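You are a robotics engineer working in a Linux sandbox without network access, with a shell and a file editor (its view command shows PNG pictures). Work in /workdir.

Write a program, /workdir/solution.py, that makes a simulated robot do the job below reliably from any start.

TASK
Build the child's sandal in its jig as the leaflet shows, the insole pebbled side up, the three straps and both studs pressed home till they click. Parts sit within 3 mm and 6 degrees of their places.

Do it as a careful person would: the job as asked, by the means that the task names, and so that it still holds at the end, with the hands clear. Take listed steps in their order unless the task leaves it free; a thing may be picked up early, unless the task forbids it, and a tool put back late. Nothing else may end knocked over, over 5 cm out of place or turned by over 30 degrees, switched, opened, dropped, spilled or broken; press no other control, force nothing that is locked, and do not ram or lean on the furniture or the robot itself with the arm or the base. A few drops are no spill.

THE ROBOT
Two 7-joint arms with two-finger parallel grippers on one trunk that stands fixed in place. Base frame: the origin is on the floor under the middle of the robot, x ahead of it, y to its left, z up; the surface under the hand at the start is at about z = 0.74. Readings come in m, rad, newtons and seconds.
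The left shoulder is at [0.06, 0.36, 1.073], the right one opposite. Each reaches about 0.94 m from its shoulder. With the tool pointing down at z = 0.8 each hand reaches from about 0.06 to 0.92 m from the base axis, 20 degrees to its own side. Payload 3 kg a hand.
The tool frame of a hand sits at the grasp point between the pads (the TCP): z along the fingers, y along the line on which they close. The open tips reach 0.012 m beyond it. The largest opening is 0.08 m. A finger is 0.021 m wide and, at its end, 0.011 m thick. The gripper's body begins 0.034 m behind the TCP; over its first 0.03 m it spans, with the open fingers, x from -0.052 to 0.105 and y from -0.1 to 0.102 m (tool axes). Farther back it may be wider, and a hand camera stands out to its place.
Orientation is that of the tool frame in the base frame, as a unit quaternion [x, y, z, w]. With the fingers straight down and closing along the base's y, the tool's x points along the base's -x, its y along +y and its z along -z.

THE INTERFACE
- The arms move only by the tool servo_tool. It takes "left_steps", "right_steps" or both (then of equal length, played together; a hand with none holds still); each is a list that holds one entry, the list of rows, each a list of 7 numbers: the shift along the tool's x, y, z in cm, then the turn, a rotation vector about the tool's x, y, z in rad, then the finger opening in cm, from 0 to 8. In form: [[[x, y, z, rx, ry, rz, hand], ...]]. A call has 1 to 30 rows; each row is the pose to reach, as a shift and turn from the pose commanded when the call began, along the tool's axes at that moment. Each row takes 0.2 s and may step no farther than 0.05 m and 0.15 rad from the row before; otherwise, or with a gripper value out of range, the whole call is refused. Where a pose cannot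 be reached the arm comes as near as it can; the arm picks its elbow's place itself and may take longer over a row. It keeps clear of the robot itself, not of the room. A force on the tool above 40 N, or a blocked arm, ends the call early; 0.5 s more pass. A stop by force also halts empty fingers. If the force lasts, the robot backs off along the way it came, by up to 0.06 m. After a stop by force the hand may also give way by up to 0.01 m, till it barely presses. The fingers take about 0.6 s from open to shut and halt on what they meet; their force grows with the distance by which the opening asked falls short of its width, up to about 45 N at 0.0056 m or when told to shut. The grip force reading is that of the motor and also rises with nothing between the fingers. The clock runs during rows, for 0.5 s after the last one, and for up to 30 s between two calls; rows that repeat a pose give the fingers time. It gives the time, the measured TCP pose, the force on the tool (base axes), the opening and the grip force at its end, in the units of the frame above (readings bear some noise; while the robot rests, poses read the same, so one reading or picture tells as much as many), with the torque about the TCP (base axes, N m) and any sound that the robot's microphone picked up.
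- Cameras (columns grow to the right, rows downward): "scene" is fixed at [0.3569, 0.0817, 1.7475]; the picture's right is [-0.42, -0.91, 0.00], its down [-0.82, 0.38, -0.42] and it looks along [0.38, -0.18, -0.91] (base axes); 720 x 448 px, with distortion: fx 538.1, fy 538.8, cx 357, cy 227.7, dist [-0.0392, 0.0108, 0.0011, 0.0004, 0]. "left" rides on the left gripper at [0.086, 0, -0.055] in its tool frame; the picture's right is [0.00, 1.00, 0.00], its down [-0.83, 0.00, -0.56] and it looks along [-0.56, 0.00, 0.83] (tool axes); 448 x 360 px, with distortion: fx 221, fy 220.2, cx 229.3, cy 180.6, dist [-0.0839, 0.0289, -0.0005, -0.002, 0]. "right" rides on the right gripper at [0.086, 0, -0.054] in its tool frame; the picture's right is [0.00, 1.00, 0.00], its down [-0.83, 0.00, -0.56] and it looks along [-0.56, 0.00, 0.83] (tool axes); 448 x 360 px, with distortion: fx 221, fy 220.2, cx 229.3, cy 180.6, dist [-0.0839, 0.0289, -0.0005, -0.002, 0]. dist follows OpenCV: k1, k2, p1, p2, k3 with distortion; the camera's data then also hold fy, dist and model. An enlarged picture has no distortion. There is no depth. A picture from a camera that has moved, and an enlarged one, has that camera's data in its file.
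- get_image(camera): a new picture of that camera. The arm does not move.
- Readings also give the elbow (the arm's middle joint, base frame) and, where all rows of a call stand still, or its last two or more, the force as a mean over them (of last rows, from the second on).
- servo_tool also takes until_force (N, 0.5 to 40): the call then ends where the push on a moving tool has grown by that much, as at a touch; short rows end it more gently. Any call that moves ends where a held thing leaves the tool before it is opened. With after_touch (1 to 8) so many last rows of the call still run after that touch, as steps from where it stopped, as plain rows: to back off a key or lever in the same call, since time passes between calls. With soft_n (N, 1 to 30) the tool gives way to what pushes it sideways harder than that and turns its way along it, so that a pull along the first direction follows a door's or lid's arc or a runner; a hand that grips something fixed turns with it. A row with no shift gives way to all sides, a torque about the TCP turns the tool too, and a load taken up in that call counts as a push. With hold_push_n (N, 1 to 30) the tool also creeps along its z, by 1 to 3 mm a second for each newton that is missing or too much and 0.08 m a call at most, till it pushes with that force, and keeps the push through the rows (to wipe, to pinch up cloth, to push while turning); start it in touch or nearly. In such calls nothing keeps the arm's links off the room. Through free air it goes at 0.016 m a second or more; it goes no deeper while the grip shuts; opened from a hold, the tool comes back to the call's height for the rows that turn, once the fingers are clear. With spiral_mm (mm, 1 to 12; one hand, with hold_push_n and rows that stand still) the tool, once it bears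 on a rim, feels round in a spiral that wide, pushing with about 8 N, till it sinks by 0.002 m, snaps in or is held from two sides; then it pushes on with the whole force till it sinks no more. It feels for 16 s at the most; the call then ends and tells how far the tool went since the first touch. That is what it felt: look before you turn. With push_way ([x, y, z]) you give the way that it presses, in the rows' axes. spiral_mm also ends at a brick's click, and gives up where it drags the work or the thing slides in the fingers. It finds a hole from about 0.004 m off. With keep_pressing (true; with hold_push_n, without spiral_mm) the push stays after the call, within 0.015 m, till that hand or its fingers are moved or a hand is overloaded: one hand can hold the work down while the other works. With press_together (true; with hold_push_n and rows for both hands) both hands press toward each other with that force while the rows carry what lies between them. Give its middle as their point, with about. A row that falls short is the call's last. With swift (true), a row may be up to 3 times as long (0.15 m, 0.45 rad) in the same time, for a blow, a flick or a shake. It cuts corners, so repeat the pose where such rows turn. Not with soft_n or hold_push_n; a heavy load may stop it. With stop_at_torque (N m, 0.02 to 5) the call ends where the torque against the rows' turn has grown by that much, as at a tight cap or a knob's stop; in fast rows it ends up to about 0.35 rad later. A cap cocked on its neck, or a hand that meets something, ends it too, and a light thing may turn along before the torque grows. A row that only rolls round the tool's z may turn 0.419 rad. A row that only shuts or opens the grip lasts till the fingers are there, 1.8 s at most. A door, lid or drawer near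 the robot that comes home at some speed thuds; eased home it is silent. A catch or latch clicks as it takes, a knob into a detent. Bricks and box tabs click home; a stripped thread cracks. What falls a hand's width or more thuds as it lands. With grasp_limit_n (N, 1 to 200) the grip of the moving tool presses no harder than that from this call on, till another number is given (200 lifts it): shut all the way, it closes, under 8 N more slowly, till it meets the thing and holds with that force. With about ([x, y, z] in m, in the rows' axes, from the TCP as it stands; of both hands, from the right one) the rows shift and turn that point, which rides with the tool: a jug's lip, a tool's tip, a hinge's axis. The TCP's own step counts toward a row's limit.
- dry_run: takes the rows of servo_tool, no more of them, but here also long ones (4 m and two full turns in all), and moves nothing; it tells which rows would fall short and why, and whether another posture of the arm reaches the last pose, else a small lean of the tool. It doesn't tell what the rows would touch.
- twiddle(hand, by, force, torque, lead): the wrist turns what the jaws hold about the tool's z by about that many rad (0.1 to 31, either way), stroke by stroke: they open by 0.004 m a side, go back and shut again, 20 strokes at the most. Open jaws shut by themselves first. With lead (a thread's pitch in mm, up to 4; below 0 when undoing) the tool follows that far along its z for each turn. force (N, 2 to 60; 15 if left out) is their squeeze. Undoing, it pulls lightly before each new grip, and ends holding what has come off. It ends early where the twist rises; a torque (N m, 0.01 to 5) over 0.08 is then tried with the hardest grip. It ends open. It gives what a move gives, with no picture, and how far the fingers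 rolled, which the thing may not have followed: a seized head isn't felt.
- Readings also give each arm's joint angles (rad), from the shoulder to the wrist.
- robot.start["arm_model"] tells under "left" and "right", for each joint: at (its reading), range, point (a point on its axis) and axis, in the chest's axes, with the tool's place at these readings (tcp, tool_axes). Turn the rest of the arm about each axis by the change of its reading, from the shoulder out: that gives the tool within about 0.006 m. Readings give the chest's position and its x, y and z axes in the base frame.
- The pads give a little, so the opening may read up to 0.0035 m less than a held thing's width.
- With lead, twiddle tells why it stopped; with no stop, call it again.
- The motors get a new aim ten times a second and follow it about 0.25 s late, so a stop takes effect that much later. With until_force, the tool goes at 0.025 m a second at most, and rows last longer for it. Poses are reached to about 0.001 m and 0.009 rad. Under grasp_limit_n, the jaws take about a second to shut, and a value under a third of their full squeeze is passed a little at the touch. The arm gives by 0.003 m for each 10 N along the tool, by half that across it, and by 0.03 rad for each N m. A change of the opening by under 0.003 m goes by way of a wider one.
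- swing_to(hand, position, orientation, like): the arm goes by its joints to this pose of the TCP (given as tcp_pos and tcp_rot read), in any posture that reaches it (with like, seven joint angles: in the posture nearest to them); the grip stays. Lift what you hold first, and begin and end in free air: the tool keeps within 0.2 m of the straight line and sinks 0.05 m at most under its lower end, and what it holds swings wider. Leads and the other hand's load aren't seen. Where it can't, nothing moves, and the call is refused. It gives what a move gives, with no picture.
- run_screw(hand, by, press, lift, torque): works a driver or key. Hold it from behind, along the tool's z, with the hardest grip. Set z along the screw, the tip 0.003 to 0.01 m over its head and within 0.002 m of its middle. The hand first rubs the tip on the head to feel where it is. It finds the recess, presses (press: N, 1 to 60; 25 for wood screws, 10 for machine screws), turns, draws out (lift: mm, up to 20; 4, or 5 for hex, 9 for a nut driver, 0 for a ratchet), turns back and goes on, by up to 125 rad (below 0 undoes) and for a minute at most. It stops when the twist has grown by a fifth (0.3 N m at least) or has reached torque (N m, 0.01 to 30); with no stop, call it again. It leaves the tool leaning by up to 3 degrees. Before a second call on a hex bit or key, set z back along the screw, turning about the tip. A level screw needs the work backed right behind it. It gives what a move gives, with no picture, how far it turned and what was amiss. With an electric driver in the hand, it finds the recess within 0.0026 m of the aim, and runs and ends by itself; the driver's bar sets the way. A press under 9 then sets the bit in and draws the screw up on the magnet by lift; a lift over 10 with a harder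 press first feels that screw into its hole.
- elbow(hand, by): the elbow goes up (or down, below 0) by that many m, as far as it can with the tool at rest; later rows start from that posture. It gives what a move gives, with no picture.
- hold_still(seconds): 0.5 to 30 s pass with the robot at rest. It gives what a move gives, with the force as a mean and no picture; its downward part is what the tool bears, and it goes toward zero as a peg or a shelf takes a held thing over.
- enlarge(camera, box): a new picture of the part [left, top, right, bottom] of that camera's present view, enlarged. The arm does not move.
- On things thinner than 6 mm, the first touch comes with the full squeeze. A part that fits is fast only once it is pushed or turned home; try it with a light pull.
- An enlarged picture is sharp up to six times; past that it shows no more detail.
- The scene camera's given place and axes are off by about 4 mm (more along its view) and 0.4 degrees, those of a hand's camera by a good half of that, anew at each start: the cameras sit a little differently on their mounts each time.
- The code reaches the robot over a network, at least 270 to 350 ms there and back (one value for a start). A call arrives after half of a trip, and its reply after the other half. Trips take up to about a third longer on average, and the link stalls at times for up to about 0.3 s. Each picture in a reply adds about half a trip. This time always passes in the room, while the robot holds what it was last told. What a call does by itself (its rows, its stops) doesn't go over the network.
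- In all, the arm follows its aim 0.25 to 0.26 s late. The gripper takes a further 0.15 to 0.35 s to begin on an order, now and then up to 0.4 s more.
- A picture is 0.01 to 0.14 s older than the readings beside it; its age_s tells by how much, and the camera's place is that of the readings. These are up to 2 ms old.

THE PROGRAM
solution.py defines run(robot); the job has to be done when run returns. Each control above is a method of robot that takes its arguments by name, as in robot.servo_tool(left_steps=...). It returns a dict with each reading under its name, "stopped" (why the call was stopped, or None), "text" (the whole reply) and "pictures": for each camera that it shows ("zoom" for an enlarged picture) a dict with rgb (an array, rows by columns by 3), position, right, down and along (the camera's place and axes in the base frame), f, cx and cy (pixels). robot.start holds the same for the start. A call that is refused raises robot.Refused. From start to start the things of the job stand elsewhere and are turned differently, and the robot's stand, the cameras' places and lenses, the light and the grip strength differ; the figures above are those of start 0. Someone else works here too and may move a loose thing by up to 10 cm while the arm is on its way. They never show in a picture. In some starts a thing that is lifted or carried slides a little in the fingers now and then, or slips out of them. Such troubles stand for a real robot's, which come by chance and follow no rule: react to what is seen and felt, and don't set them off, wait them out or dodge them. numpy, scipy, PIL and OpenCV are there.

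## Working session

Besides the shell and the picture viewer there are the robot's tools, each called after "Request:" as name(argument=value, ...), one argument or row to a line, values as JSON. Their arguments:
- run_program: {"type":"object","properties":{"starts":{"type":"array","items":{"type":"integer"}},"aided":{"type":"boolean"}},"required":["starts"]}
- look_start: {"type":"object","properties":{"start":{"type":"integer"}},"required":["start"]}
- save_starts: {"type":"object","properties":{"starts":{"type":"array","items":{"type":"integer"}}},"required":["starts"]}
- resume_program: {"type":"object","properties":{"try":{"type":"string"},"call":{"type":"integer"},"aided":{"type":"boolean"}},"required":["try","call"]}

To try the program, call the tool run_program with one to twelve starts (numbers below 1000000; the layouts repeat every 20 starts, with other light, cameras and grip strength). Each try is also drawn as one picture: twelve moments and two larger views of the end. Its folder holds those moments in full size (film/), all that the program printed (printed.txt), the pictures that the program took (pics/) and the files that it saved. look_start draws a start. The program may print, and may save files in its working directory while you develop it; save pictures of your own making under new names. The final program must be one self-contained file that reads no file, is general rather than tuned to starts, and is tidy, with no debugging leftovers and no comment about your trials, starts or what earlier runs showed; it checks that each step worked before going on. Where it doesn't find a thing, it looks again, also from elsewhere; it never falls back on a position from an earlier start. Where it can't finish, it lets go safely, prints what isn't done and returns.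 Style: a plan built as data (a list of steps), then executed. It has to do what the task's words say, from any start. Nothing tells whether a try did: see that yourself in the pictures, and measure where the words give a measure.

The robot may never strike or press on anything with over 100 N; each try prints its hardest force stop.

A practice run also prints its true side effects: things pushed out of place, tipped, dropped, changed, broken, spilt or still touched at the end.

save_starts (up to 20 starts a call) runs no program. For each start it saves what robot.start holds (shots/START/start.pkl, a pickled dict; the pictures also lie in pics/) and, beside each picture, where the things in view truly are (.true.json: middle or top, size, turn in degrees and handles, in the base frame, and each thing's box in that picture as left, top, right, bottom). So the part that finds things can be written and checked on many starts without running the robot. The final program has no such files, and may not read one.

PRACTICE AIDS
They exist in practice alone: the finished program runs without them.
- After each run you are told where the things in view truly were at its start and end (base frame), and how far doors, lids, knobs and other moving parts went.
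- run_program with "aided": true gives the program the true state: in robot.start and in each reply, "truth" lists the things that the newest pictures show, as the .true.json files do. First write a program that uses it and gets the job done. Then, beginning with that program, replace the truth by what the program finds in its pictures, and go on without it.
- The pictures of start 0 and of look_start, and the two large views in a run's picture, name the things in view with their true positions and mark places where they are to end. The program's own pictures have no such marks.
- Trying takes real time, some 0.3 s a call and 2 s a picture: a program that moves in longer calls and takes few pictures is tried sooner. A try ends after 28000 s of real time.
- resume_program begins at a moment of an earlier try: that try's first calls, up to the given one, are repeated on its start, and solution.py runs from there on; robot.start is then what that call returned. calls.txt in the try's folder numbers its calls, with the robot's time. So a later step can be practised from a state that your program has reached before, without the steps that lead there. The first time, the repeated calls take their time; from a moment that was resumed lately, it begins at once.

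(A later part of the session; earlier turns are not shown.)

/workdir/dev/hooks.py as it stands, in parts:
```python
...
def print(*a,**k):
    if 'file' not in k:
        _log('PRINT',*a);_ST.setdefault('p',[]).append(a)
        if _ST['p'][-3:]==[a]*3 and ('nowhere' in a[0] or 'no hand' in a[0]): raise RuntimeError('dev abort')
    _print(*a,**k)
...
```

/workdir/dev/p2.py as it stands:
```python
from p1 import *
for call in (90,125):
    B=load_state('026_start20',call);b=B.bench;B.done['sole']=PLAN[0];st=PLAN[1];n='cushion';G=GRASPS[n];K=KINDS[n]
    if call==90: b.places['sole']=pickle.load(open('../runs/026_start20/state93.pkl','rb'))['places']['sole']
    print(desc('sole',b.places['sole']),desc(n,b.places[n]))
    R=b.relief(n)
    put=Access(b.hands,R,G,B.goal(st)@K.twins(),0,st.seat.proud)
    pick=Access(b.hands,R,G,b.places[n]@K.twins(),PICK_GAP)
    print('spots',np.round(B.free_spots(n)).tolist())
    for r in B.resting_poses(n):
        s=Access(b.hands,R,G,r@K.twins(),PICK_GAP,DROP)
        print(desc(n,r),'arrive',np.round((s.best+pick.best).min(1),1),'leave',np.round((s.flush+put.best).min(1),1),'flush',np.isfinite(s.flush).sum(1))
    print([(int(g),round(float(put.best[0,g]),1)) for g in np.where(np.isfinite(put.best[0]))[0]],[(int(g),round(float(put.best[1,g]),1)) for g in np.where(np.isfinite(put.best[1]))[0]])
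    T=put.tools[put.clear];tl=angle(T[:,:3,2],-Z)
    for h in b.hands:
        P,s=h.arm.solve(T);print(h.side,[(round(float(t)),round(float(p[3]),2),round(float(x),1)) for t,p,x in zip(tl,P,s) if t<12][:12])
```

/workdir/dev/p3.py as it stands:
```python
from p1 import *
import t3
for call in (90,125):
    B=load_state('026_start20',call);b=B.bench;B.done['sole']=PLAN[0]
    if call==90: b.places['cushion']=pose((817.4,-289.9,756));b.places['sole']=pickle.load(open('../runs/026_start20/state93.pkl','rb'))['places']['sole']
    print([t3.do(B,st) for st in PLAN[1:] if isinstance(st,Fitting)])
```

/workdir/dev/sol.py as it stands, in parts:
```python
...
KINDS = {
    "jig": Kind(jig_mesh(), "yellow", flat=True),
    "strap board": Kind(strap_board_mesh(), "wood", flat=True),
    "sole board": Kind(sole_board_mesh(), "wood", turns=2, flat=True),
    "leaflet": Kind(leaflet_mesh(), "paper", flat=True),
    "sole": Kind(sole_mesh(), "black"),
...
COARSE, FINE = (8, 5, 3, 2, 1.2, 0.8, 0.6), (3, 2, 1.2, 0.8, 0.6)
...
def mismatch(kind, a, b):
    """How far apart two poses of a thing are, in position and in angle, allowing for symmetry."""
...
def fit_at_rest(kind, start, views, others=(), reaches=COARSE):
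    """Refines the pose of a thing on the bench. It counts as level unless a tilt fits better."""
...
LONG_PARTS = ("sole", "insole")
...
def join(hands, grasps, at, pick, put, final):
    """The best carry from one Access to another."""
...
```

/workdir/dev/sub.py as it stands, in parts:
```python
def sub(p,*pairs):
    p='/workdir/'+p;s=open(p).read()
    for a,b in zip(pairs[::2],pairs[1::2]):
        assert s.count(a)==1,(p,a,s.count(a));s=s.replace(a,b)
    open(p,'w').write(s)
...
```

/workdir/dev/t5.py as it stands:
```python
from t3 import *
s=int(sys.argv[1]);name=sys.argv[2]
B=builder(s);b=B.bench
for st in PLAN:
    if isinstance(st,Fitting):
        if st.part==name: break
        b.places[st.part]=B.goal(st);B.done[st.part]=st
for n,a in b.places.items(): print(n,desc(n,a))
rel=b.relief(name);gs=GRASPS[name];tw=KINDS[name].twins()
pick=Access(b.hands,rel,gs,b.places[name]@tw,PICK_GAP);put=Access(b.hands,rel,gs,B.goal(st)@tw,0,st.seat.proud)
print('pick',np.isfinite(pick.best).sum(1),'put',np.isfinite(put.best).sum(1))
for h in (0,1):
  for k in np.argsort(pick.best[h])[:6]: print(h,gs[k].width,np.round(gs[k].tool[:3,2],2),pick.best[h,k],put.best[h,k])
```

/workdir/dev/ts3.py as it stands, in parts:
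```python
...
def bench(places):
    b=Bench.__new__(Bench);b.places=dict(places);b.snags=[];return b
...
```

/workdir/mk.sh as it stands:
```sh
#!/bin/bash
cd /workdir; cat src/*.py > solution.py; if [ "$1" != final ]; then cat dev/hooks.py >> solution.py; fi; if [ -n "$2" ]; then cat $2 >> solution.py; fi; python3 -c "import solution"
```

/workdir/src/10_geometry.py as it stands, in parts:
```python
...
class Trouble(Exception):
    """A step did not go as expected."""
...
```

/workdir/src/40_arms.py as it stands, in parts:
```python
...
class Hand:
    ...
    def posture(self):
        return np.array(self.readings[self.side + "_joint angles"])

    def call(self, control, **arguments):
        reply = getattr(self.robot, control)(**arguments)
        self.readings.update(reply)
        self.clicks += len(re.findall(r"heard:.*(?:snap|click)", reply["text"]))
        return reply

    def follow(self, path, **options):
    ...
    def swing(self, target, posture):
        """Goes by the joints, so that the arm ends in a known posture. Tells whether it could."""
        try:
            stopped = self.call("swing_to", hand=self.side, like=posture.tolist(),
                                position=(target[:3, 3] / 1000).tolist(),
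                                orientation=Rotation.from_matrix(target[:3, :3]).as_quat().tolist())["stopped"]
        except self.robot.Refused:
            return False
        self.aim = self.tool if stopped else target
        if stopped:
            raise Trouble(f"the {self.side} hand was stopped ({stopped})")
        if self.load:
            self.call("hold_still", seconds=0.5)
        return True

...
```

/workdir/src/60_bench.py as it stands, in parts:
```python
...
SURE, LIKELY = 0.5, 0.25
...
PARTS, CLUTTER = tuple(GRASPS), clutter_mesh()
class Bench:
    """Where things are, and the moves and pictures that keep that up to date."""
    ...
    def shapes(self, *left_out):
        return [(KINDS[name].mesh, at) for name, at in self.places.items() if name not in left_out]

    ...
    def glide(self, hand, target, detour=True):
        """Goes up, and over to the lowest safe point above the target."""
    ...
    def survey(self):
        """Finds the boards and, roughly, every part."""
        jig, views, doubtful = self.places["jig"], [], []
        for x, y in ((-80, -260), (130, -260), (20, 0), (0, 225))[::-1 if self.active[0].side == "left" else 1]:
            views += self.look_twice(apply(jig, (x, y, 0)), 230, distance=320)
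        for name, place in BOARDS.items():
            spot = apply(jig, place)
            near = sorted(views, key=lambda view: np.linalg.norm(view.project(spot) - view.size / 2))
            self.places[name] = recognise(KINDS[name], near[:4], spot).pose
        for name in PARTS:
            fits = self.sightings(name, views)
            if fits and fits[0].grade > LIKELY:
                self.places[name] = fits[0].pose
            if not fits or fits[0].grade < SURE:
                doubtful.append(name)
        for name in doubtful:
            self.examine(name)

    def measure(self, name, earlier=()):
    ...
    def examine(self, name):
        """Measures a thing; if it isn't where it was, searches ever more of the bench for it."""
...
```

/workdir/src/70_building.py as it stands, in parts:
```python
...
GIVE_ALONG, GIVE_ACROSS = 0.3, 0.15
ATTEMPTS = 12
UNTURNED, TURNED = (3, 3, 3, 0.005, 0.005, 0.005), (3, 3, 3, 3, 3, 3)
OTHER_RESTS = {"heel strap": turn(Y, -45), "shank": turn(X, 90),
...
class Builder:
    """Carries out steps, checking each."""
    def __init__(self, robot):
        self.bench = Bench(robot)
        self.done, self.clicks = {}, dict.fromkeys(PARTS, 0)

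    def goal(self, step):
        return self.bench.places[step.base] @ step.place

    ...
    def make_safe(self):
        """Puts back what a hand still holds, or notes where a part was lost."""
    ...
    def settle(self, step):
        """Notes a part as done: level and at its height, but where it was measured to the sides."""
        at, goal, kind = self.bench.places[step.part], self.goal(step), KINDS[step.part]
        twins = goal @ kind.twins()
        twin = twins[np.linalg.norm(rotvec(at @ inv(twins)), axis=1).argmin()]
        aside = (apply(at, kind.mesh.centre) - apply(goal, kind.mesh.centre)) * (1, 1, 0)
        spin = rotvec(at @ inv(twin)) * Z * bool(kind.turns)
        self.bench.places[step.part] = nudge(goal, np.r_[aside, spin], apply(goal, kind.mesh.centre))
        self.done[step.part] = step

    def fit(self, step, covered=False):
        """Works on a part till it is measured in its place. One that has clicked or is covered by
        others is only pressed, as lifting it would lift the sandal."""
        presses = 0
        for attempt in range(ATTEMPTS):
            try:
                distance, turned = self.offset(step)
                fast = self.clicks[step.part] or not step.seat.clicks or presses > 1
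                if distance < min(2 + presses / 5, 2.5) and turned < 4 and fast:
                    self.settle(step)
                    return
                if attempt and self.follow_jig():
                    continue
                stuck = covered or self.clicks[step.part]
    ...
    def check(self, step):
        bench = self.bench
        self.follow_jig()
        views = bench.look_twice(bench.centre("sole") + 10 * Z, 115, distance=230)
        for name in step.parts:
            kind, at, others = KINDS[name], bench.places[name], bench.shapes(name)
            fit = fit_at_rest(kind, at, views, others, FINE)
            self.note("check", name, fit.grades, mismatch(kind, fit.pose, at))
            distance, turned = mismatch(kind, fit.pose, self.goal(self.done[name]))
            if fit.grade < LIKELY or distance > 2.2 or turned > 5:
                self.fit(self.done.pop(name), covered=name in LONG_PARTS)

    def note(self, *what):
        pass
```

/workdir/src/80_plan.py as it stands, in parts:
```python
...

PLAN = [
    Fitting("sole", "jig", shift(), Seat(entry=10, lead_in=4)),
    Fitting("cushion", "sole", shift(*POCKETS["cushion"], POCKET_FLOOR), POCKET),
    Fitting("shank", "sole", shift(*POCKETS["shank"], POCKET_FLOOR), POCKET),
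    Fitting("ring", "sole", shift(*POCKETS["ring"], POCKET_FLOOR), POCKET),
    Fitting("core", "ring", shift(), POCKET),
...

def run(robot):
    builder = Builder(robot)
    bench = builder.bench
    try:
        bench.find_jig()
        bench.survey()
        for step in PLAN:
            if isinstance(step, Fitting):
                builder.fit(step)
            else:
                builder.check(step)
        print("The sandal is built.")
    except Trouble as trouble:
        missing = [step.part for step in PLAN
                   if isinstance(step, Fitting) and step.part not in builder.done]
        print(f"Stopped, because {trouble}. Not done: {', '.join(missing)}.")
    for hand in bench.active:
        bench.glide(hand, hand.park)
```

```bash
cd /workdir; cat src/10_geometry.py src/30_vision.py
```

```text
"""Builds the child's sandal in its jig, following the leaflet.

The job is the list PLAN at the end of this file. Every part is found by fitting its shape to
pictures from the hand cameras, gripped in a way that suits both where it lies and where it goes,
measured again in the fingers, set in under a force guard and checked before the next step.

Lengths are millimetres, angles degrees unless marked, poses 4 x 4 matrices in the base frame.
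"""
import copy
import itertools
import re
from dataclasses import dataclass, replace

import cv2
import numpy as np
from scipy import fft, ndimage
from scipy.spatial.transform import Rotation

X, Y, Z = np.eye(3)
TABLE = 740.0
HANDS = ("left", "right")


class Trouble(Exception):
    """A step did not go as expected."""


# ---------------------------------------------------------------- poses

def unit(v):
    return v / (np.linalg.norm(v, axis=-1, keepdims=True) + 1e-12)


def pose(position=(0, 0, 0), rotation=np.eye(3)):
    out = np.eye(4)
    out[:3, :3], out[:3, 3] = rotation, position
    return out


def shift(x=0.0, y=0.0, z=0.0):
    return pose((x, y, z))


def turn(axis, degrees):
    return pose(rotation=Rotation.from_rotvec(np.multiply(axis, degrees), degrees=True).as_matrix())


def inv(T):
    return np.linalg.inv(T)


def apply(T, points):
    """Moves points by one pose, or by each of a stack of poses."""
    points = np.asarray(points, float)
    if T.ndim == 2:
        return points @ T[:3, :3].T + T[:3, 3]
    return points @ T[:, :3, :3].transpose(0, 2, 1) + T[:, None, :3, 3]


def rotvec(T):
    return Rotation.from_matrix(T[..., :3, :3]).as_rotvec()


def nudge(T, twist, about):
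    """Shifts a pose by twist[:3] and turns it by twist[3:] (rad) about a point."""
    R = Rotation.from_rotvec(twist[3:]).as_matrix()
    return pose(about + twist[:3] - R @ about, R) @ T


def angle(a, b):
    return np.degrees(np.arccos(np.clip(np.sum(unit(a) * unit(b), axis=-1), -1, 1)))


def aligned(a, b):
    """The shortest turn that takes direction a to direction b."""
    axis = np.cross(a, b)
    if np.linalg.norm(axis) < 1e-6:
        axis = np.cross(a, X if abs(a[0]) < 0.9 else Y)
    return turn(unit(axis), angle(a, b))


DOWN = turn(Y, 180)


# ---------------------------------------------------------------- pictures

# Colours as segments in (log red/green, log blue/green), balanced on the grey of the fingers.
COLOURS = {
    "grey": ((-0.03, 0.0), (0.03, -0.08)), "mat": ((-0.12, -0.09), (-0.26, -0.17)),
    "wood": ((0.12, -0.19), (0.34, -0.52)), "yellow": ((0.06, -0.55), (0.2, -1.6)),
    "blue": ((-0.17, 0.16), (-0.5, 0.42)), "purple": ((0.16, 0.3), (0.5, 0.75)),
    "green": ((-0.32, -0.36), (-0.7, -0.8)), "orange": ((0.36, -0.38), (0.8, -0.95)),
    "teal": ((-0.28, 0.03), (-1.2, 0.1)), "pink": ((0.22, 0.1), (0.65, 0.2)),
    "red": ((0.6, -0.1), (1.3, -0.3)), "beige": ((0.04, -0.2), (0.08, -0.3)),
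    "dusk": ((0.08, -0.04), (0.16, -0.08)),
}


def colour_gaps(logs):
    """How far each pixel, given as the logarithms of its channels, is from each of the colours."""
    hue, gaps = (logs[..., ::2] - logs[..., 1:2]).astype(np.float32), []
    for a, b in np.array(list(COLOURS.values()), np.float32):
        t = np.clip((hue - a) @ (b - a) / np.sum((b - a) ** 2), 0, 1)
        gaps.append(cv2.magnitude(*cv2.split(hue - a - t[..., None] * (b - a))))
    return np.array(gaps)


def camera_pose(picture):
    axes = np.array([picture["right"], picture["down"], picture["along"]]).T
    return pose(1000 * np.array(picture["position"]), Rotation.from_matrix(axes).as_matrix())


class Camera:
    """A hand camera: its lens, its stated mount, the measured error of that, and its white."""

    def __init__(self, picture, tool, opening):
        self.f, self.middle = picture["f"], np.array([picture["cx"], picture["cy"]])
        self.size = np.array(picture["rgb"].shape[1::-1])
        self.mounts, self.error = [], np.eye(4)
        view = View(self, picture, tool, opening)
        spots = [(10, side * (opening / 2 + 18 + d), -15 - 1.5 * d)
                 for side in (1, -1) for d in np.linspace(-2, 2, 9)]
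        self.white = np.median(sample(view.rgb, view.project(apply(tool, spots))), 0) + 8.0

    def balance(self, views, points):
        """Takes the white from points on the jig's plate, a steadier grey than the fingers'."""
        seen = [sample(view.rgb, view.project(points))[view.unhidden(points, ())] for view in views]
        self.white = (np.median(np.vstack(seen), 0) + 8.0) * (0.86, 0.84, 0.85)

    @property
    def stated_mount(self):
        mean = np.mean(self.mounts, 0)
        return pose(mean[:3, 3], Rotation.from_matrix(mean[:3, :3]).as_matrix())


def sample(image, pixels):
    pixels = np.asarray(pixels, np.float32)
    flat = pixels.reshape(-1, pixels.shape[-2], 2)
    values = cv2.remap(image, flat[..., 0], flat[..., 1], cv2.INTER_LINEAR,
                       borderMode=cv2.BORDER_REPLICATE)
    return values.reshape(pixels.shape[:-1] + image.shape[2:])


class View:
    """One picture without distortion, and where it was taken from."""

    def __init__(self, camera, picture, tool, opening):
        self.camera, self.stated = camera, camera_pose(picture)
        camera.mounts.append(inv(tool) @ self.stated)
        self.tool = self.stated @ inv(camera.stated_mount)
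        self.f, self.middle = picture["f"], np.array([picture["cx"], picture["cy"]])
        self.rgb, self.fingers, self.masks = picture["rgb"], finger_mesh(opening), {}
        self.size = np.array(self.rgb.shape[1::-1])
        if picture.get("dist") is not None:
            lens, ideal = (np.array([[self.f, 0, self.middle[0]], [0, fy, self.middle[1]], Z])
                           for fy in (picture["fy"], self.f))
            self.rgb = cv2.undistort(self.rgb, lens, np.array(picture["dist"], float), None, ideal)
        self.lab = cv2.cvtColor(self.rgb.astype(np.float32) / 255, cv2.COLOR_RGB2Lab)

    @property
    def pose(self):
        return self.stated @ self.camera.error

    @property
    def eye(self):
        return self.pose[:3, 3]

    def project(self, points):
        local = apply(inv(self.pose), points)
        return local[..., :2] / np.maximum(local[..., 2:], 1) * self.f + self.middle

    def inside(self, pixels, margin=0.0):
        return ((pixels >= margin) & (pixels <= self.size - 1 - margin)).all(-1)

    def beside(self, things):
        """The part of the picture that is clear of these (mesh, pose) things."""
        free = np.ones(self.rgb.shape[:2], np.uint8)
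        for mesh, at in things:
            corners = apply(at, mesh.points)
            ahead = apply(inv(self.pose), corners)[:, 2] > 20
            pixels = np.rint(self.project(corners)).astype(np.int32)
            for face in pixels[mesh.faces[ahead[mesh.faces].all(1)]]:
                cv2.fillConvexPoly(free, face, 0)
        return cv2.erode(free, np.ones((5, 5), np.uint8)) > 0

    def mask(self, colour, lenient=False):
        """Where the picture has this colour; for "open", where the fingers leave it free."""
        if not self.masks:
            smooth = cv2.GaussianBlur(self.rgb, (3, 3), 0.6)
            logs, clipped = np.log((smooth + 8.0) / self.camera.white), smooth > 245
            gaps = colour_gaps(logs)
            nearest, light = gaps.argmin(0), logs.mean(-1)
            found = {name: nearest == k for k, name in enumerate(COLOURS)}
            found["blue"] |= clipped[..., 2] & (logs[..., 0] < logs[..., 1] - 0.1)
            found["black"] = (found["grey"] | found["dusk"]) & (light < -0.25)
            found["paper"] = (found["grey"] | found["beige"]) & (light > 0.3)
            found["grey"] = found["grey"] & (light > -0.9)
            found["steel"] = found["grey"] | found["paper"] | found["dusk"] & (light > 0.3)
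            found["shine"] = light > 0.15
            size = 2 * int(np.clip(3 * self.f * self.pose[2, 2] / (TABLE - self.eye[2]), 2, 20)) + 1
            ridge = cv2.morphologyEx(light, cv2.MORPH_TOPHAT, np.ones((size, size), np.uint8))
            found["ridge"] = found["grey"] & (ridge > 0.15)
            found["open"] = self.beside([(self.fingers, self.tool)])
            gaps = np.minimum(gaps, colour_gaps(logs + 0.2 * clipped))
            close = {name: gap < 0.14 for name, gap in zip(COLOURS, gaps)}
            close["black"], close["steel"] = close["grey"] & (light < 0), close["grey"] & (light > -0.9)
            self.masks = {name: (mask, mask | close.get(name, False)) for name, mask in found.items()}
        return self.masks[colour][lenient].astype(np.float32)

    def unhidden(self, points, others):
        """Which points are in the picture and not behind the fingers or the (mesh, pose) others."""
        seen = self.inside(self.project(points), 3)
        for mesh, at in [(self.fingers, self.tool), *others]:
            back = inv(at)
            seen[seen] = ~mesh.hides(apply(back, self.eye), apply(back, points[seen]), 2.2)
        return seen


# ---------------------------------------------------------------- fitting shapes to pictures

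@dataclass
class Edges:
    """Points of a shape's edges, each with the line in one picture that it should lie on."""
    view: View
    points: np.ndarray
    targets: np.ndarray
    normals: np.ndarray
    found: np.ndarray
    outline: np.ndarray
    share: float

    def misfit(self, at):
        """Distances from the lines, and their slopes for moves of the point and the camera."""
        view, world = self.view, apply(at, self.points)
        local = apply(inv(view.pose), world)
        error = np.sum((view.project(world) - self.targets) * self.normals, 1)
        slope = np.c_[self.normals, -np.sum(self.normals * local[:, :2], 1) / local[:, 2]]
        return (error * local[:, 2] / view.f, world, slope @ view.pose[:3, :3].T,
                -np.c_[slope, np.cross(local, slope)])


def pixel_size(view, point):
    return apply(inv(view.pose), point)[2] / view.f


def match_edges(view, kind, at, reach, others):
    """Looks across each visible edge of the shape, as far as reach, for an edge in the picture."""
    mesh = kind.mesh
    pixel = pixel_size(view, apply(at, mesh.centre))
    points, along, outward = mesh.contours(apply(inv(at), view.eye), max(mesh.radius / 45, pixel))
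    wanted = outward.any(1) | (pixel < 1) | kind.flat
    keep = wanted.copy()
    keep[keep] = view.unhidden(apply(at, points[keep]), others)
    if pixel <= 0 or keep.sum() < 8:
        return None
    points, along, outward = points[keep], along[keep], outward[keep]
    pixels, ahead, out = (view.project(apply(at, points + 0.1 * d)) for d in (0, along, outward))
    tangent = unit(ahead - pixels)
    normal = np.c_[tangent[:, 1], -tangent[:, 0]]
    normal *= np.where(np.sum((out - pixels) * normal, 1) < 0, -1, 1)[:, None]

    span = np.clip(reach / pixel, 1.5, 60)
    steps = np.arange(-span - 4, span + 4.1, 0.5)
    line = pixels[:, None] + normal[:, None] * steps[:, None]
    side = tangent[:, None] * min(1.5, 0.5 / pixel)
    profile = sum(sample(view.lab, line + k * side) for k in (-1, 0, 1)) / 3
    slope = 2 * np.linalg.norm(ndimage.gaussian_filter1d(profile, 1.4, 1, order=1), axis=2)
    leaves = -8 * ndimage.gaussian_filter1d(sample(view.mask(kind.colour), line), 3, 1, order=1)
    peak = (slope > np.roll(slope, 1, 1)) & (slope >= np.roll(slope, -1, 1))
    peak &= (np.abs(steps) <= span) & view.inside(line, 2) & (slope > 1.3)
    score = peak * np.minimum(slope, 8) * np.exp(-(steps / span) ** 2)
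    score = score * (0.2 + np.clip(leaves, 0, 1) * outward.any(1)[:, None])
    best, rows = np.maximum(score.argmax(1), 1), np.arange(len(score))
    a, b, c = (slope[rows, best + k] for k in (-1, 0, 1))
    offset = steps[best] + np.clip(0.25 * (a - c) / np.minimum(a - 2 * b + c, -1e-6), -0.5, 0.5)
    return Edges(view, points, pixels + normal * offset[:, None], normal, score.max(1) > 0,
                 outward.any(1), keep.sum() / wanted.sum())


@dataclass
class Fit:
    """A pose, and how well each picture bears it out (0 to 1, None where it is not seen)."""
    pose: np.ndarray
    grades: list

    @property
    def grade(self):
        grades = [g for g in self.grades if g is not None]
        if len(grades) < min(2, len(self.grades)):
            return sum(grades) / 3
        return (np.mean(grades) + min(grades)) / 2

    @property
    def level(self):
        return abs(self.pose[2, 2]) > 0.9999

    @property
    def merit(self):
        """The grade, with a bonus for lying level and right side up."""
        return self.grade + 0.04 * self.level + 0.02 * self.pose[2, 2]


LOOSE, LEVEL = (20, 20, 20, 30, 30, 30), (20, 20, 10, 0.005, 0.005, 20)
SLIDING = (20, 20, 0.002, 0.005, 0.005, 20)
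COARSE, FINE = (8, 5, 3, 2, 1.2, 0.8, 0.6), (3, 2, 1.2, 0.8, 0.6)
MOUNT_DOUBT = np.array([2.5, 2.5, 2.5, 0.004, 0.004, 0.004])


def refine(kind, start, views, others=(), doubt=LOOSE, reaches=COARSE, camera=None):
    """Fits a pose to the edges in the views. `doubt` is how far off the start may be along and
    about the base axes. With a camera, the error of its mount is fitted as well."""
    at, centre = start, kind.mesh.centre
    stiffness = np.r_[doubt[:3], np.radians(doubt[3:]), MOUNT_DOUBT] ** -2.0
    for reach in reaches:
        matches = [match_edges(view, kind, at, reach, others) for view in views]
        for _ in range(3):
            about = apply(at, centre)
            strayed = np.r_[about - apply(start, centre), rotvec(at @ inv(start)), np.zeros(6)]
            if camera:
                strayed[6:] = np.r_[camera.error[:3, 3], rotvec(camera.error)]
            normal, pull = np.diag(stiffness), stiffness * strayed
            for edges in filter(None, matches):
                error, world, slope, lens = edges.misfit(at)
                pixel = pixel_size(edges.view, about)
                jacobian = np.c_[slope, np.cross(world - about, slope),
                                 lens * (edges.view.camera is camera)]
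                weight = edges.found / (1 + (error / max(reach / 3, pixel / 2)) ** 2)
                weight *= 40 / max(len(error), 80) / (0.1 ** 2 + (pixel / 3) ** 2)
                normal += jacobian.T @ (jacobian * weight[:, None])
                pull += jacobian.T @ (weight * error)
            step = -np.linalg.solve(normal, pull)
            at = nudge(at, step[:6], about)
            if camera:
                camera.error = camera.error @ nudge(np.eye(4), step[6:], np.zeros(3))
    return Fit(at, [agreement(view, kind, at, others) for view in views])


def agreement(view, kind, at, others=()):
    """The share of the outline that lies on edges, times the share of the surface in colour.
    In its pocket the shank also has to shine, as the empty pocket has the same outline."""
    edges = match_edges(view, kind, at, 1.5, others)
    cloud = kind.mesh.cloud[:500]
    cloud = apply(at, cloud[~kind.mesh.hides(apply(inv(at), view.eye), cloud)])
    cloud = cloud[view.unhidden(cloud, others)]
    if edges is None or edges.outline.sum() < 12 or edges.share < 0.2 or len(cloud) < 10:
        return None
    tolerance = 0.35 + 0.6 * pixel_size(view, apply(at, kind.mesh.centre))
    on_edge = edges.found * np.exp(-(edges.misfit(at)[0] / tolerance) ** 2)
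    coloured = sample(view.mask(kind.colour, True), view.project(cloud)).mean()
    pockets = [apply(base, (*POCKETS["shank"], BED)) for mesh, base in others if mesh is KINDS["sole"].mesh]
    if kind.colour == "steel" and any(np.linalg.norm(apply(at, kind.mesh.centre) - p) < 9 for p in pockets):
        coloured = min(coloured, 3 * sample(view.mask("shine"), view.project(cloud)).mean())
    return float(np.average(on_edge, weights=edges.outline + 0.3) * min(1, coloured / 0.7)
                 * min(1, 0.4 + 1.5 * edges.share))


def attitudes(kind, tumbled):
    """Orientations to try: standing or lying as usual, or tumbled any way."""
    ups = [Z]
    if tumbled and not kind.flat:
        for tilt in range(15, 91 if kind.flips else 181, 15):
            count = max(1, round(18 * np.sin(np.radians(tilt))))
            ups += [apply(turn(Z, 360 * k / count) @ turn(X, tilt), Z) for k in range(count)]
    step = 15 if len(ups) > 1 else 5
    swing = 180 // kind.turns if kind.turns else 1
    spins = [turn(Z, a) for a in range(-swing, swing, step)]
    turned = (np.array(spins)[:, None] @ np.array([aligned(up, Z) for up in ups])).reshape(-1, 4, 4)
    return turned[turned[:, 2, 0] > 0.6] if kind.colour == "ridge" else turned


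def silhouette_search(kind, views, near, tumbled, count):
    """The poses near a point whose silhouettes best fill the thing's colour in all the views."""
    mesh, size = kind.mesh, 56
    cell = mesh.radius / 12
    turned = attitudes(kind, tumbled)
    clouds = apply(turned, mesh.cloud[:1200] - mesh.centre).astype(np.float32)
    grid = np.stack(np.meshgrid(np.arange(size), np.arange(size)), -1) - size / 2
    scores = []
    for view in views:
        distance, frame = np.linalg.norm(near - view.eye), aligned(Z, near - view.eye)[:3, :3]
        pixels = view.project(near + cell * grid @ frame[:, :2].T)
        blur = max(0.3, 0.4 * cell / abs(pixel_size(view, near)))
        mask = sample(cv2.GaussianBlur(view.mask(kind.colour), (0, 0), blur), pixels)
        known = sample(view.mask("open"), pixels) * view.inside(pixels)
        local = clouds @ frame.astype(np.float32)
        cells = np.rint(local[..., :2] / (cell * (1 + local[..., 2:] / distance))).astype(int)
        stamps = np.zeros((len(turned), size, size), np.uint8)
        stamps[np.arange(len(turned))[:, None], cells[..., 1] + size // 2,
               cells[..., 0] + size // 2] = 1
        rings = cv2.dilate(stamps.reshape(-1, size), np.ones((5, 5), np.uint8))
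        rings = rings.reshape(stamps.shape) - stamps
        kernels = sum(sign * k / k.sum((1, 2), np.float32, keepdims=True)
                      for sign, k in ((np.float32(1), stamps), (np.float32(-1), rings)))
        spectrum = fft.rfft2(fft.ifftshift(mask * known + 0.3 * (1 - known)).astype(np.float32))
        scores.append((fft.irfft2(np.conj(fft.rfft2(kernels)) * spectrum), frame, distance))

    across = cell * np.arange(-13, 14)
    hopeful = np.argsort(-sum(s.max((1, 2)) for s, _, _ in scores))[:150]
    ranked = []
    for k in hopeful:
        lowest = apply(turned[k], mesh.points - mesh.centre)[:, 2].min()
        heights = TABLE + np.array([0] if kind.flat else [0, 8, 17, 26, 34]) - lowest - near[2]
        moves = np.stack(np.meshgrid(across, across, heights), -1).reshape(-1, 3)
        total = 0
        for score, frame, distance in scores:
            local = moves @ frame
            total += sample(score[k], local[:, :2] / (cell * (1 + local[:, 2:] / distance))
                            + size / 2)
        best = np.argmax(total)
        ranked.append((total[best] / len(views),
                       pose(near + moves[best]) @ turned[k] @ pose(-mesh.centre)))
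    distinct = []
    for score, at in sorted(ranked, key=lambda item: -item[0]):
        if len(distinct) < count and all(mismatch(kind, at, b)[1] > 25 for _, b in distinct):
            distinct.append((score, at))
    return distinct


def mismatch(kind, a, b):
    """How far apart two poses of a thing are, in position and in angle, allowing for symmetry."""
    twins = b @ kind.twins(step=360)
    if kind.turns:
        turned = np.degrees(np.linalg.norm(rotvec(inv(a) @ twins), axis=1)).min()
    else:
        turned = angle(a[:3, 2], twins[:, :3, 2]).min()
    return np.linalg.norm(apply(a, kind.mesh.centre) - apply(b, kind.mesh.centre)), turned


def fit_at_rest(kind, start, views, others=(), reaches=COARSE):
    """Refines the pose of a thing on the bench. It counts as level unless a tilt fits better."""
    if kind.flat:
        return refine(kind, start, views, others, SLIDING, [3 * r for r in reaches[:3]] + [*FINE])
    fit = refine(kind, start, views, others, LOOSE, reaches)
    for at, steps in ((fit.pose, FINE), (start, reaches)):
        up = at[:3, 2] * (np.sign(at[2, 2]) if kind.flips else 1)
        if angle(up, Z) < 35 and not fit.level:
            upright = nudge(at, np.r_[0, 0, 0, rotvec(aligned(up, Z))], apply(at, kind.mesh.centre))
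            fit = best_of(fit, refine(kind, upright, views, others, LEVEL, steps))
    return fit


def best_of(*fits):
    return max(fits, key=lambda fit: fit.merit)


def recognise(kind, views, near, others=(), tumbled=False):
    """The best fit of a thing lying near a point, without a guess at how it is turned."""
    starts = silhouette_search(kind, views, near, tumbled, 5 if tumbled else 2)
    if tumbled and kind.rim:
        starts += silhouette_search(kind.rim, views, near, True, 3)
    return best_of(*(fit_at_rest(kind, at, views, others) for _, at in starts))


def likely_spots(kind, views, covered, inset):
    """Places where the views show a patch of a thing's colour and size, but for the parts of the
    pictures that are covered by the given (mesh, pose) things. `inset` tells how far points lie
    within the edges of the bench; patches are cut in two there."""
    cell, mesh = 3.0, kind.mesh
    height, width = TABLE + 8 + (mesh.centre[2] - mesh.cloud[:, 2].min()), mesh.radius / cell
    grid = np.stack(np.meshgrid(np.arange(250, 1100, cell), np.arange(-750, 750, cell), [height],
                                indexing="ij"), -1)[:, :, 0]
    votes, voters = 0.0, 0.0
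    for view in views:
        pixels = view.project(grid)
        known = sample(view.mask("open"), pixels) * view.inside(pixels)
        coloured = known * sample(view.mask(kind.colour) * view.beside(covered), pixels)
        beneath = view.eye + (grid - view.eye) * (TABLE - view.eye[2]) / (height - view.eye[2])
        labels = ndimage.label(ndimage.binary_opening((coloured > 0.5) & (np.abs(inset(beneath)) > 7)))[0]
        too_large = np.bincount(labels.ravel()) > 8 * (width + 2) ** 2
        too_large[0] = False
        votes = votes + coloured * ~ndimage.binary_dilation(too_large[labels], iterations=4)
        voters = voters + known
    share = votes / (voters + 1)
    patch = ndimage.gaussian_filter(share, 0.45 * width) - ndimage.gaussian_filter(share, width)
    patch *= np.hypot(grid[..., 0], grid[..., 1] / 2) < 1030
    peaks = np.argwhere((patch == ndimage.maximum_filter(patch, int(1.5 * width))) & (patch > 0.01))
    spots = grid[tuple(peaks.T)]
    return spots[np.argsort(-patch[tuple(peaks.T)] * np.where(inset(spots) > -30, 1, 0.2))[:6]]
```

```bash
cd /workdir/dev; cat sub.py; cp -r ../src src_bak_027; cat > e1.py <<'EOF'
from sub import *
sub('../src/40_arms.py',
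'''        reply = getattr(self.robot, control)(**arguments)
''','''        try:
            reply = getattr(self.robot, control)(**arguments)
        except self.robot.Refused as refusal:
            raise Trouble(f"the robot refused a call ({refusal})") from refusal
''',
'''        try:
            stopped = self.call("swing_to", hand=self.side, like=posture.tolist(),
                                position=(target[:3, 3] / 1000).tolist(),
                                orientation=Rotation.from_matrix(target[:3, :3]).as_quat().tolist())["stopped"]
        except self.robot.Refused:
            return False
''','''        orientation = Rotation.from_matrix(target[:3, :3]).as_quat()
        try:
            stopped = self.call("swing_to", hand=self.side, position=(target[:3, 3] / 1000).tolist(),
                                orientation=orientation.tolist(), like=posture.tolist())["stopped"]
        except Trouble:
            return False
''')
sub('../src/60_bench.py',
'''        for name in doubtful:
            self.examine(name)
''','''        self.look_for(doubtful)

    def look_for(self, names):
        """Examines things that are not needed yet, so that the hands can keep clear of them."""
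        for name in names:
            try:
                self.examine(name)
            except Trouble as trouble:
                print(f"For now, {trouble}.")
''')
sub('../src/70_building.py',
'''@dataclass
class Fitting:
    """A step that sets a part on a base; `place` is its pose there."""
    part: str
    base: str
    place: np.ndarray
    seat: Seat


@dataclass
class Check:
    """A step that makes sure that some parts are still in their places."""
    parts: tuple
''','''@dataclass
class Looking:
    """A step that only looks, by that method of the Bench."""
    method: Callable


@dataclass
class Fitting:
    """A step that sets a part on a base; `place` is its pose there."""
    part: str
    base: str
    place: np.ndarray
    seat: Seat


@dataclass
class Check:
    """A step that makes sure that some parts are still in their places."""
    parts: tuple
''',
'''ATTEMPTS = 12
''','''ROUNDS, ATTEMPTS = 3, 7
''',
'''        self.done, self.clicks = {}, dict.fromkeys(PARTS, 0)
''','''        self.begun, self.done, self.clicks = {}, set(), dict.fromkeys(PARTS, 0)
''',
'''        for name in PARTS:
            if name not in (step.part, *self.done):
                try:
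                    self.bench.examine(name)
                except Trouble as trouble:
                    print(f"For now, {trouble}.")
''','''        self.bench.look_for([name for name in PARTS if name not in (step.part, *self.done)])

    def withdraw(self):
        """Leaves the hands empty and clear of the work."""
        self.make_safe()
        for hand in self.bench.active:
            for _ in range(ROUNDS):
                try:
                    self.bench.glide(hand, hand.park)
                    break
                except Trouble as trouble:
                    print(f"While withdrawing, {trouble}.")
''',
'''        self.done[step.part] = step
''','''        self.done.add(step.part)
''',
'''        presses = 0
        for attempt in range(ATTEMPTS):
''','''        self.begun[step.part], presses = step, 0
        self.done.discard(step.part)
        for attempt in range(ATTEMPTS):
''',
'''            kind, at, others = KINDS[name], bench.places[name], bench.shapes(name)
            fit = fit_at_rest(kind, at, views, others, FINE)
            self.note("check", name, fit.grades, mismatch(kind, fit.pose, at))
            distance, turned = mismatch(kind, fit.pose, self.goal(self.done[name]))
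            if fit.grade < LIKELY or distance > 2.2 or turned > 5:
                self.fit(self.done.pop(name), covered=name in LONG_PARTS)
''','''            if name in self.done:
                kind, at, others = KINDS[name], bench.places[name], bench.shapes(name)
                fit = fit_at_rest(kind, at, views, others, FINE)
                self.note("check", name, fit.grades, mismatch(kind, fit.pose, at))
                distance, turned = mismatch(kind, fit.pose, self.goal(self.begun[name]))
                if fit.grade >= LIKELY and distance <= 2.2 and turned <= 5:
                    continue
            self.fit(self.begun[name], covered=name in LONG_PARTS)

    def carry_out(self, step):
        """Does one step of the plan, and starts it over a few times if it fails."""
        actions = {Looking: lambda step: step.method(self.bench), Fitting: self.fit, Check: self.check}
        for rounds_left in reversed(range(ROUNDS)):
            try:
                return actions[type(step)](step)
            except (Trouble, ValueError) as trouble:
                if not rounds_left:
                    raise Trouble(trouble) from trouble
                print(f"Starting the step over, because {trouble}.")
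                self.make_safe()
''')
sub('../src/10_geometry.py','''from dataclasses import dataclass, replace
''','''from dataclasses import dataclass, replace
from typing import Callable
''')
sub('../src/80_plan.py','''PLAN = [
''','''PLAN = [
    Looking(Bench.find_jig),
    Looking(Bench.survey),
''')
s=open('../src/80_plan.py').read()
s=s[:s.index('def run(robot)')]+'''def run(robot):
    builder = Builder(robot)
    try:
        for step in PLAN:
            builder.carry_out(step)
        print("The sandal is built.")
    except Trouble as trouble:
        missing = [step.part for step in PLAN
                   if isinstance(step, Fitting) and step.part not in builder.done]
        print(f"Stopped, because {trouble}. Not done: {', '.join(missing) or 'the last check'}.")
    builder.withdraw()
'''
open('../src/80_plan.py','w').write(s)
EOF
PYTHONPATH=. python3 e1.py; grep -n "\.done" *.py | grep -v "^e1" | cut -c1-160
```

```text
def sub(p,*pairs):
    p='/workdir/'+p;s=open(p).read()
    for a,b in zip(pairs[::2],pairs[1::2]):
        assert s.count(a)==1,(p,a,s.count(a));s=s.replace(a,b)
    open(p,'w').write(s)
def cut(p,a,b,new):
    p='/workdir/'+p;s=open(p).read();i=s.index(a);j=s.index(b,i) if b else len(s)
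    open(p,'w').write(s[:i]+new+s[j:])
hooks.py:64:    b=s.bench;_pk.dump(dict(places=b.places,done=list(s.done),errors=[h.camera.error for h in b.hands],aims=[(h.aim,h.asked) for h in b.hands],activ
mc.py:25:            out.append((s,n,{**b.places,n:settle(n,at,rel,rng)},list(B.done)))
mc.py:26:        b.places[n]=goal;B.done[n]=st
mc2.py:7:    B=Bs.setdefault(s,None) or builder(s);Bs[s]=B;B.bench.places=dict(pl);B.done={k:S[k] for k in done}
mc3.py:15:        b.places[n]=goal;B.done[n]=st
p1.py:13:    B=load_state('026_start20',call);b=B.bench;B.done['sole']=PLAN[0];st=PLAN[1];n='cushion';G=GRASPS[n]
p2.py:3:    B=load_state('026_start20',call);b=B.bench;B.done['sole']=PLAN[0];st=PLAN[1];n='cushion';G=GRASPS[n];K=KINDS[n]
p3.py:4:    B=load_state('026_start20',call);b=B.bench;B.done['sole']=PLAN[0]
sol.py:1602:        self.done, self.clicks = {}, dict.fromkeys(PARTS, 0)
sol.py:1769:            if name not in (step.part, *self.done):
sol.py:1777:        places, name = self.bench.places, "sole" if "sole" in self.done else "jig"
sol.py:1784:        for part in ("jig", *self.done):
sol.py:1919:                for other in PARTS if other in bench.places and other not in (name, *self.done)}
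sol.py:1953:        self.done[step.part] = step
sol.py:1995:            distance, turned = mismatch(kind, fit.pose, self.goal(self.done[name]))
sol.py:1997:                self.fit(self.done.pop(name), covered=name in LONG_PARTS)
sol.py:2040:                   if isinstance(step, Fitting) and step.part not in builder.done]
t3.py:31:    b.places[st.part]=B.goal(st);B.done[st.part]=st
t5.py:7:        b.places[st.part]=B.goal(st);B.done[st.part]=st
x_drop.py:21:                if step.base in builder.done or step.base=='jig': builder.fit(step)
x_drop.py:22:            else: builder.check(Check(tuple(p for p in step.parts if p in builder.done)))
x_drop.py:26:    _print('done:',list(builder.done))
x_side.py:30:    _print('done:',list(builder.done))Traceback (most recent call last):
  File "/workdir/dev/e1.py", line 2, in <module>
    sub('../src/40_arms.py',
    ~~~^^^^^^^^^^^^^^^^^^^^^
    '''        reply = getattr(self.robot, control)(**arguments)
    ^^^^^^^^^^^^^^^^^^^^^^^^^^^^^^^^^^^^^^^^^^^^^^^^^^^^^^^^^^^^
    ...<16 lines>...
                return False
                ^^^^^^^^^^^^
    ''')
    ^^^^
  File "/workdir/dev/sub.py", line 2, in sub
    p='/workdir/'+p;s=open(p).read()
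                      ~~~~^^^
FileNotFoundError: [Errno 2] No such file or directory: '/workdir/../src/40_arms.py'
```

```bash
cd /workdir/dev; sed -i "s#sub('../src/#sub('src/#" e1.py; PYTHONPATH=. python3 e1.py; sed -i 's/B.done\[st.part\]=st/B.done.add(st.part)/; s/B.done\[n\]=st/B.done.add(n)/; s/B.done={k:S\[k\] for k in done}/B.done=set(done)/; s/B.done\[.sole.\]=PLAN\[0\]/B.done.add("sole")/' t3.py t5.py mc*.py p1.py p2.py p3.py; cd ..; ./mk.sh; cat dev/x_drop.py; cat dev/p1.py | head -12
```

```text
_rng=[None];_dropped=set();_swing=Hand.swing
def _dswing(s,target,posture):
    if s.load and s.load.name not in _dropped and np.linalg.norm((target-s.aim)[:2,3])>60:
        _dropped.add(s.load.name);t=_rng[0].uniform(.15,.9)
        path=s.arm.forward(np.linspace(s.posture,posture,30))[0];path=between([s.aim,*path[3::3][:-1],target],1e9,1e9)
        path=between([s.aim,*path],38,8);k=max(1,int(t*len(path)));p=path[:k+2];rel=inv(s.aim)@p
        rows=np.c_[rel[:,:3,3]/10,rotvec(rel),np.where(np.arange(len(p))>=k-1,min(8,s.opening/10+.6),0)]
        if len(rows)<=30 and np.linalg.norm(rows[:,3:6],axis=1).max()<2.5:
            s.call('servo_tool',**{s.side+'_steps':[rows.tolist()]});s.aim=p[-1];s.set_fingers(0)
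            _log('DROPPED',s.load.name,p[min(k,len(p)-1)][:3,3]);_swing(s,target,posture)
            raise Trouble('dev drop')
    return _swing(s,target,posture)
Hand.swing=_dswing
def _run(robot):
    _rng[0]=np.random.default_rng(int(1e4*abs(robot.start['left_tcp_pos'][0]))+SEED)
    builder=Builder(robot);bench=builder.bench;bench.find_jig();bench.survey()
    for step in PLAN:
        try:
            if isinstance(step,Fitting):
                if step.base in builder.done or step.base=='jig': builder.fit(step)
            else: builder.check(Check(tuple(p for p in step.parts if p in builder.done)))
        except (Trouble,RuntimeError) as t:
            _log('GAVE UP',getattr(step,'part',''),t);_ST['p']=[];builder.make_safe()
    for hand in bench.active: bench.glide(hand,hand.park)
    _print('done:',list(builder.done))
SEED=0
from load import *
from rp import *
def load_state(run,call):
    d=f'/workdir/runs/{run}';f=open(d+'/meas.pkl','rb');M=[]
    while True:
        try: M.append(pickle.load(f))
        except EOFError: break
    pl=[m for m in M if m[0]>=call][0][2]
    st=unpack(records(run)[0][2]);B=Builder(types.SimpleNamespace(start=st));B.bench.places=dict(pl);B.bench.examine=lambda n:None
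    B.bench.first_seen={n:B.bench.centre(n) for n in LONG_PARTS if n in pl};return B
if __name__=='__main__':
  for call in (95,125):
```

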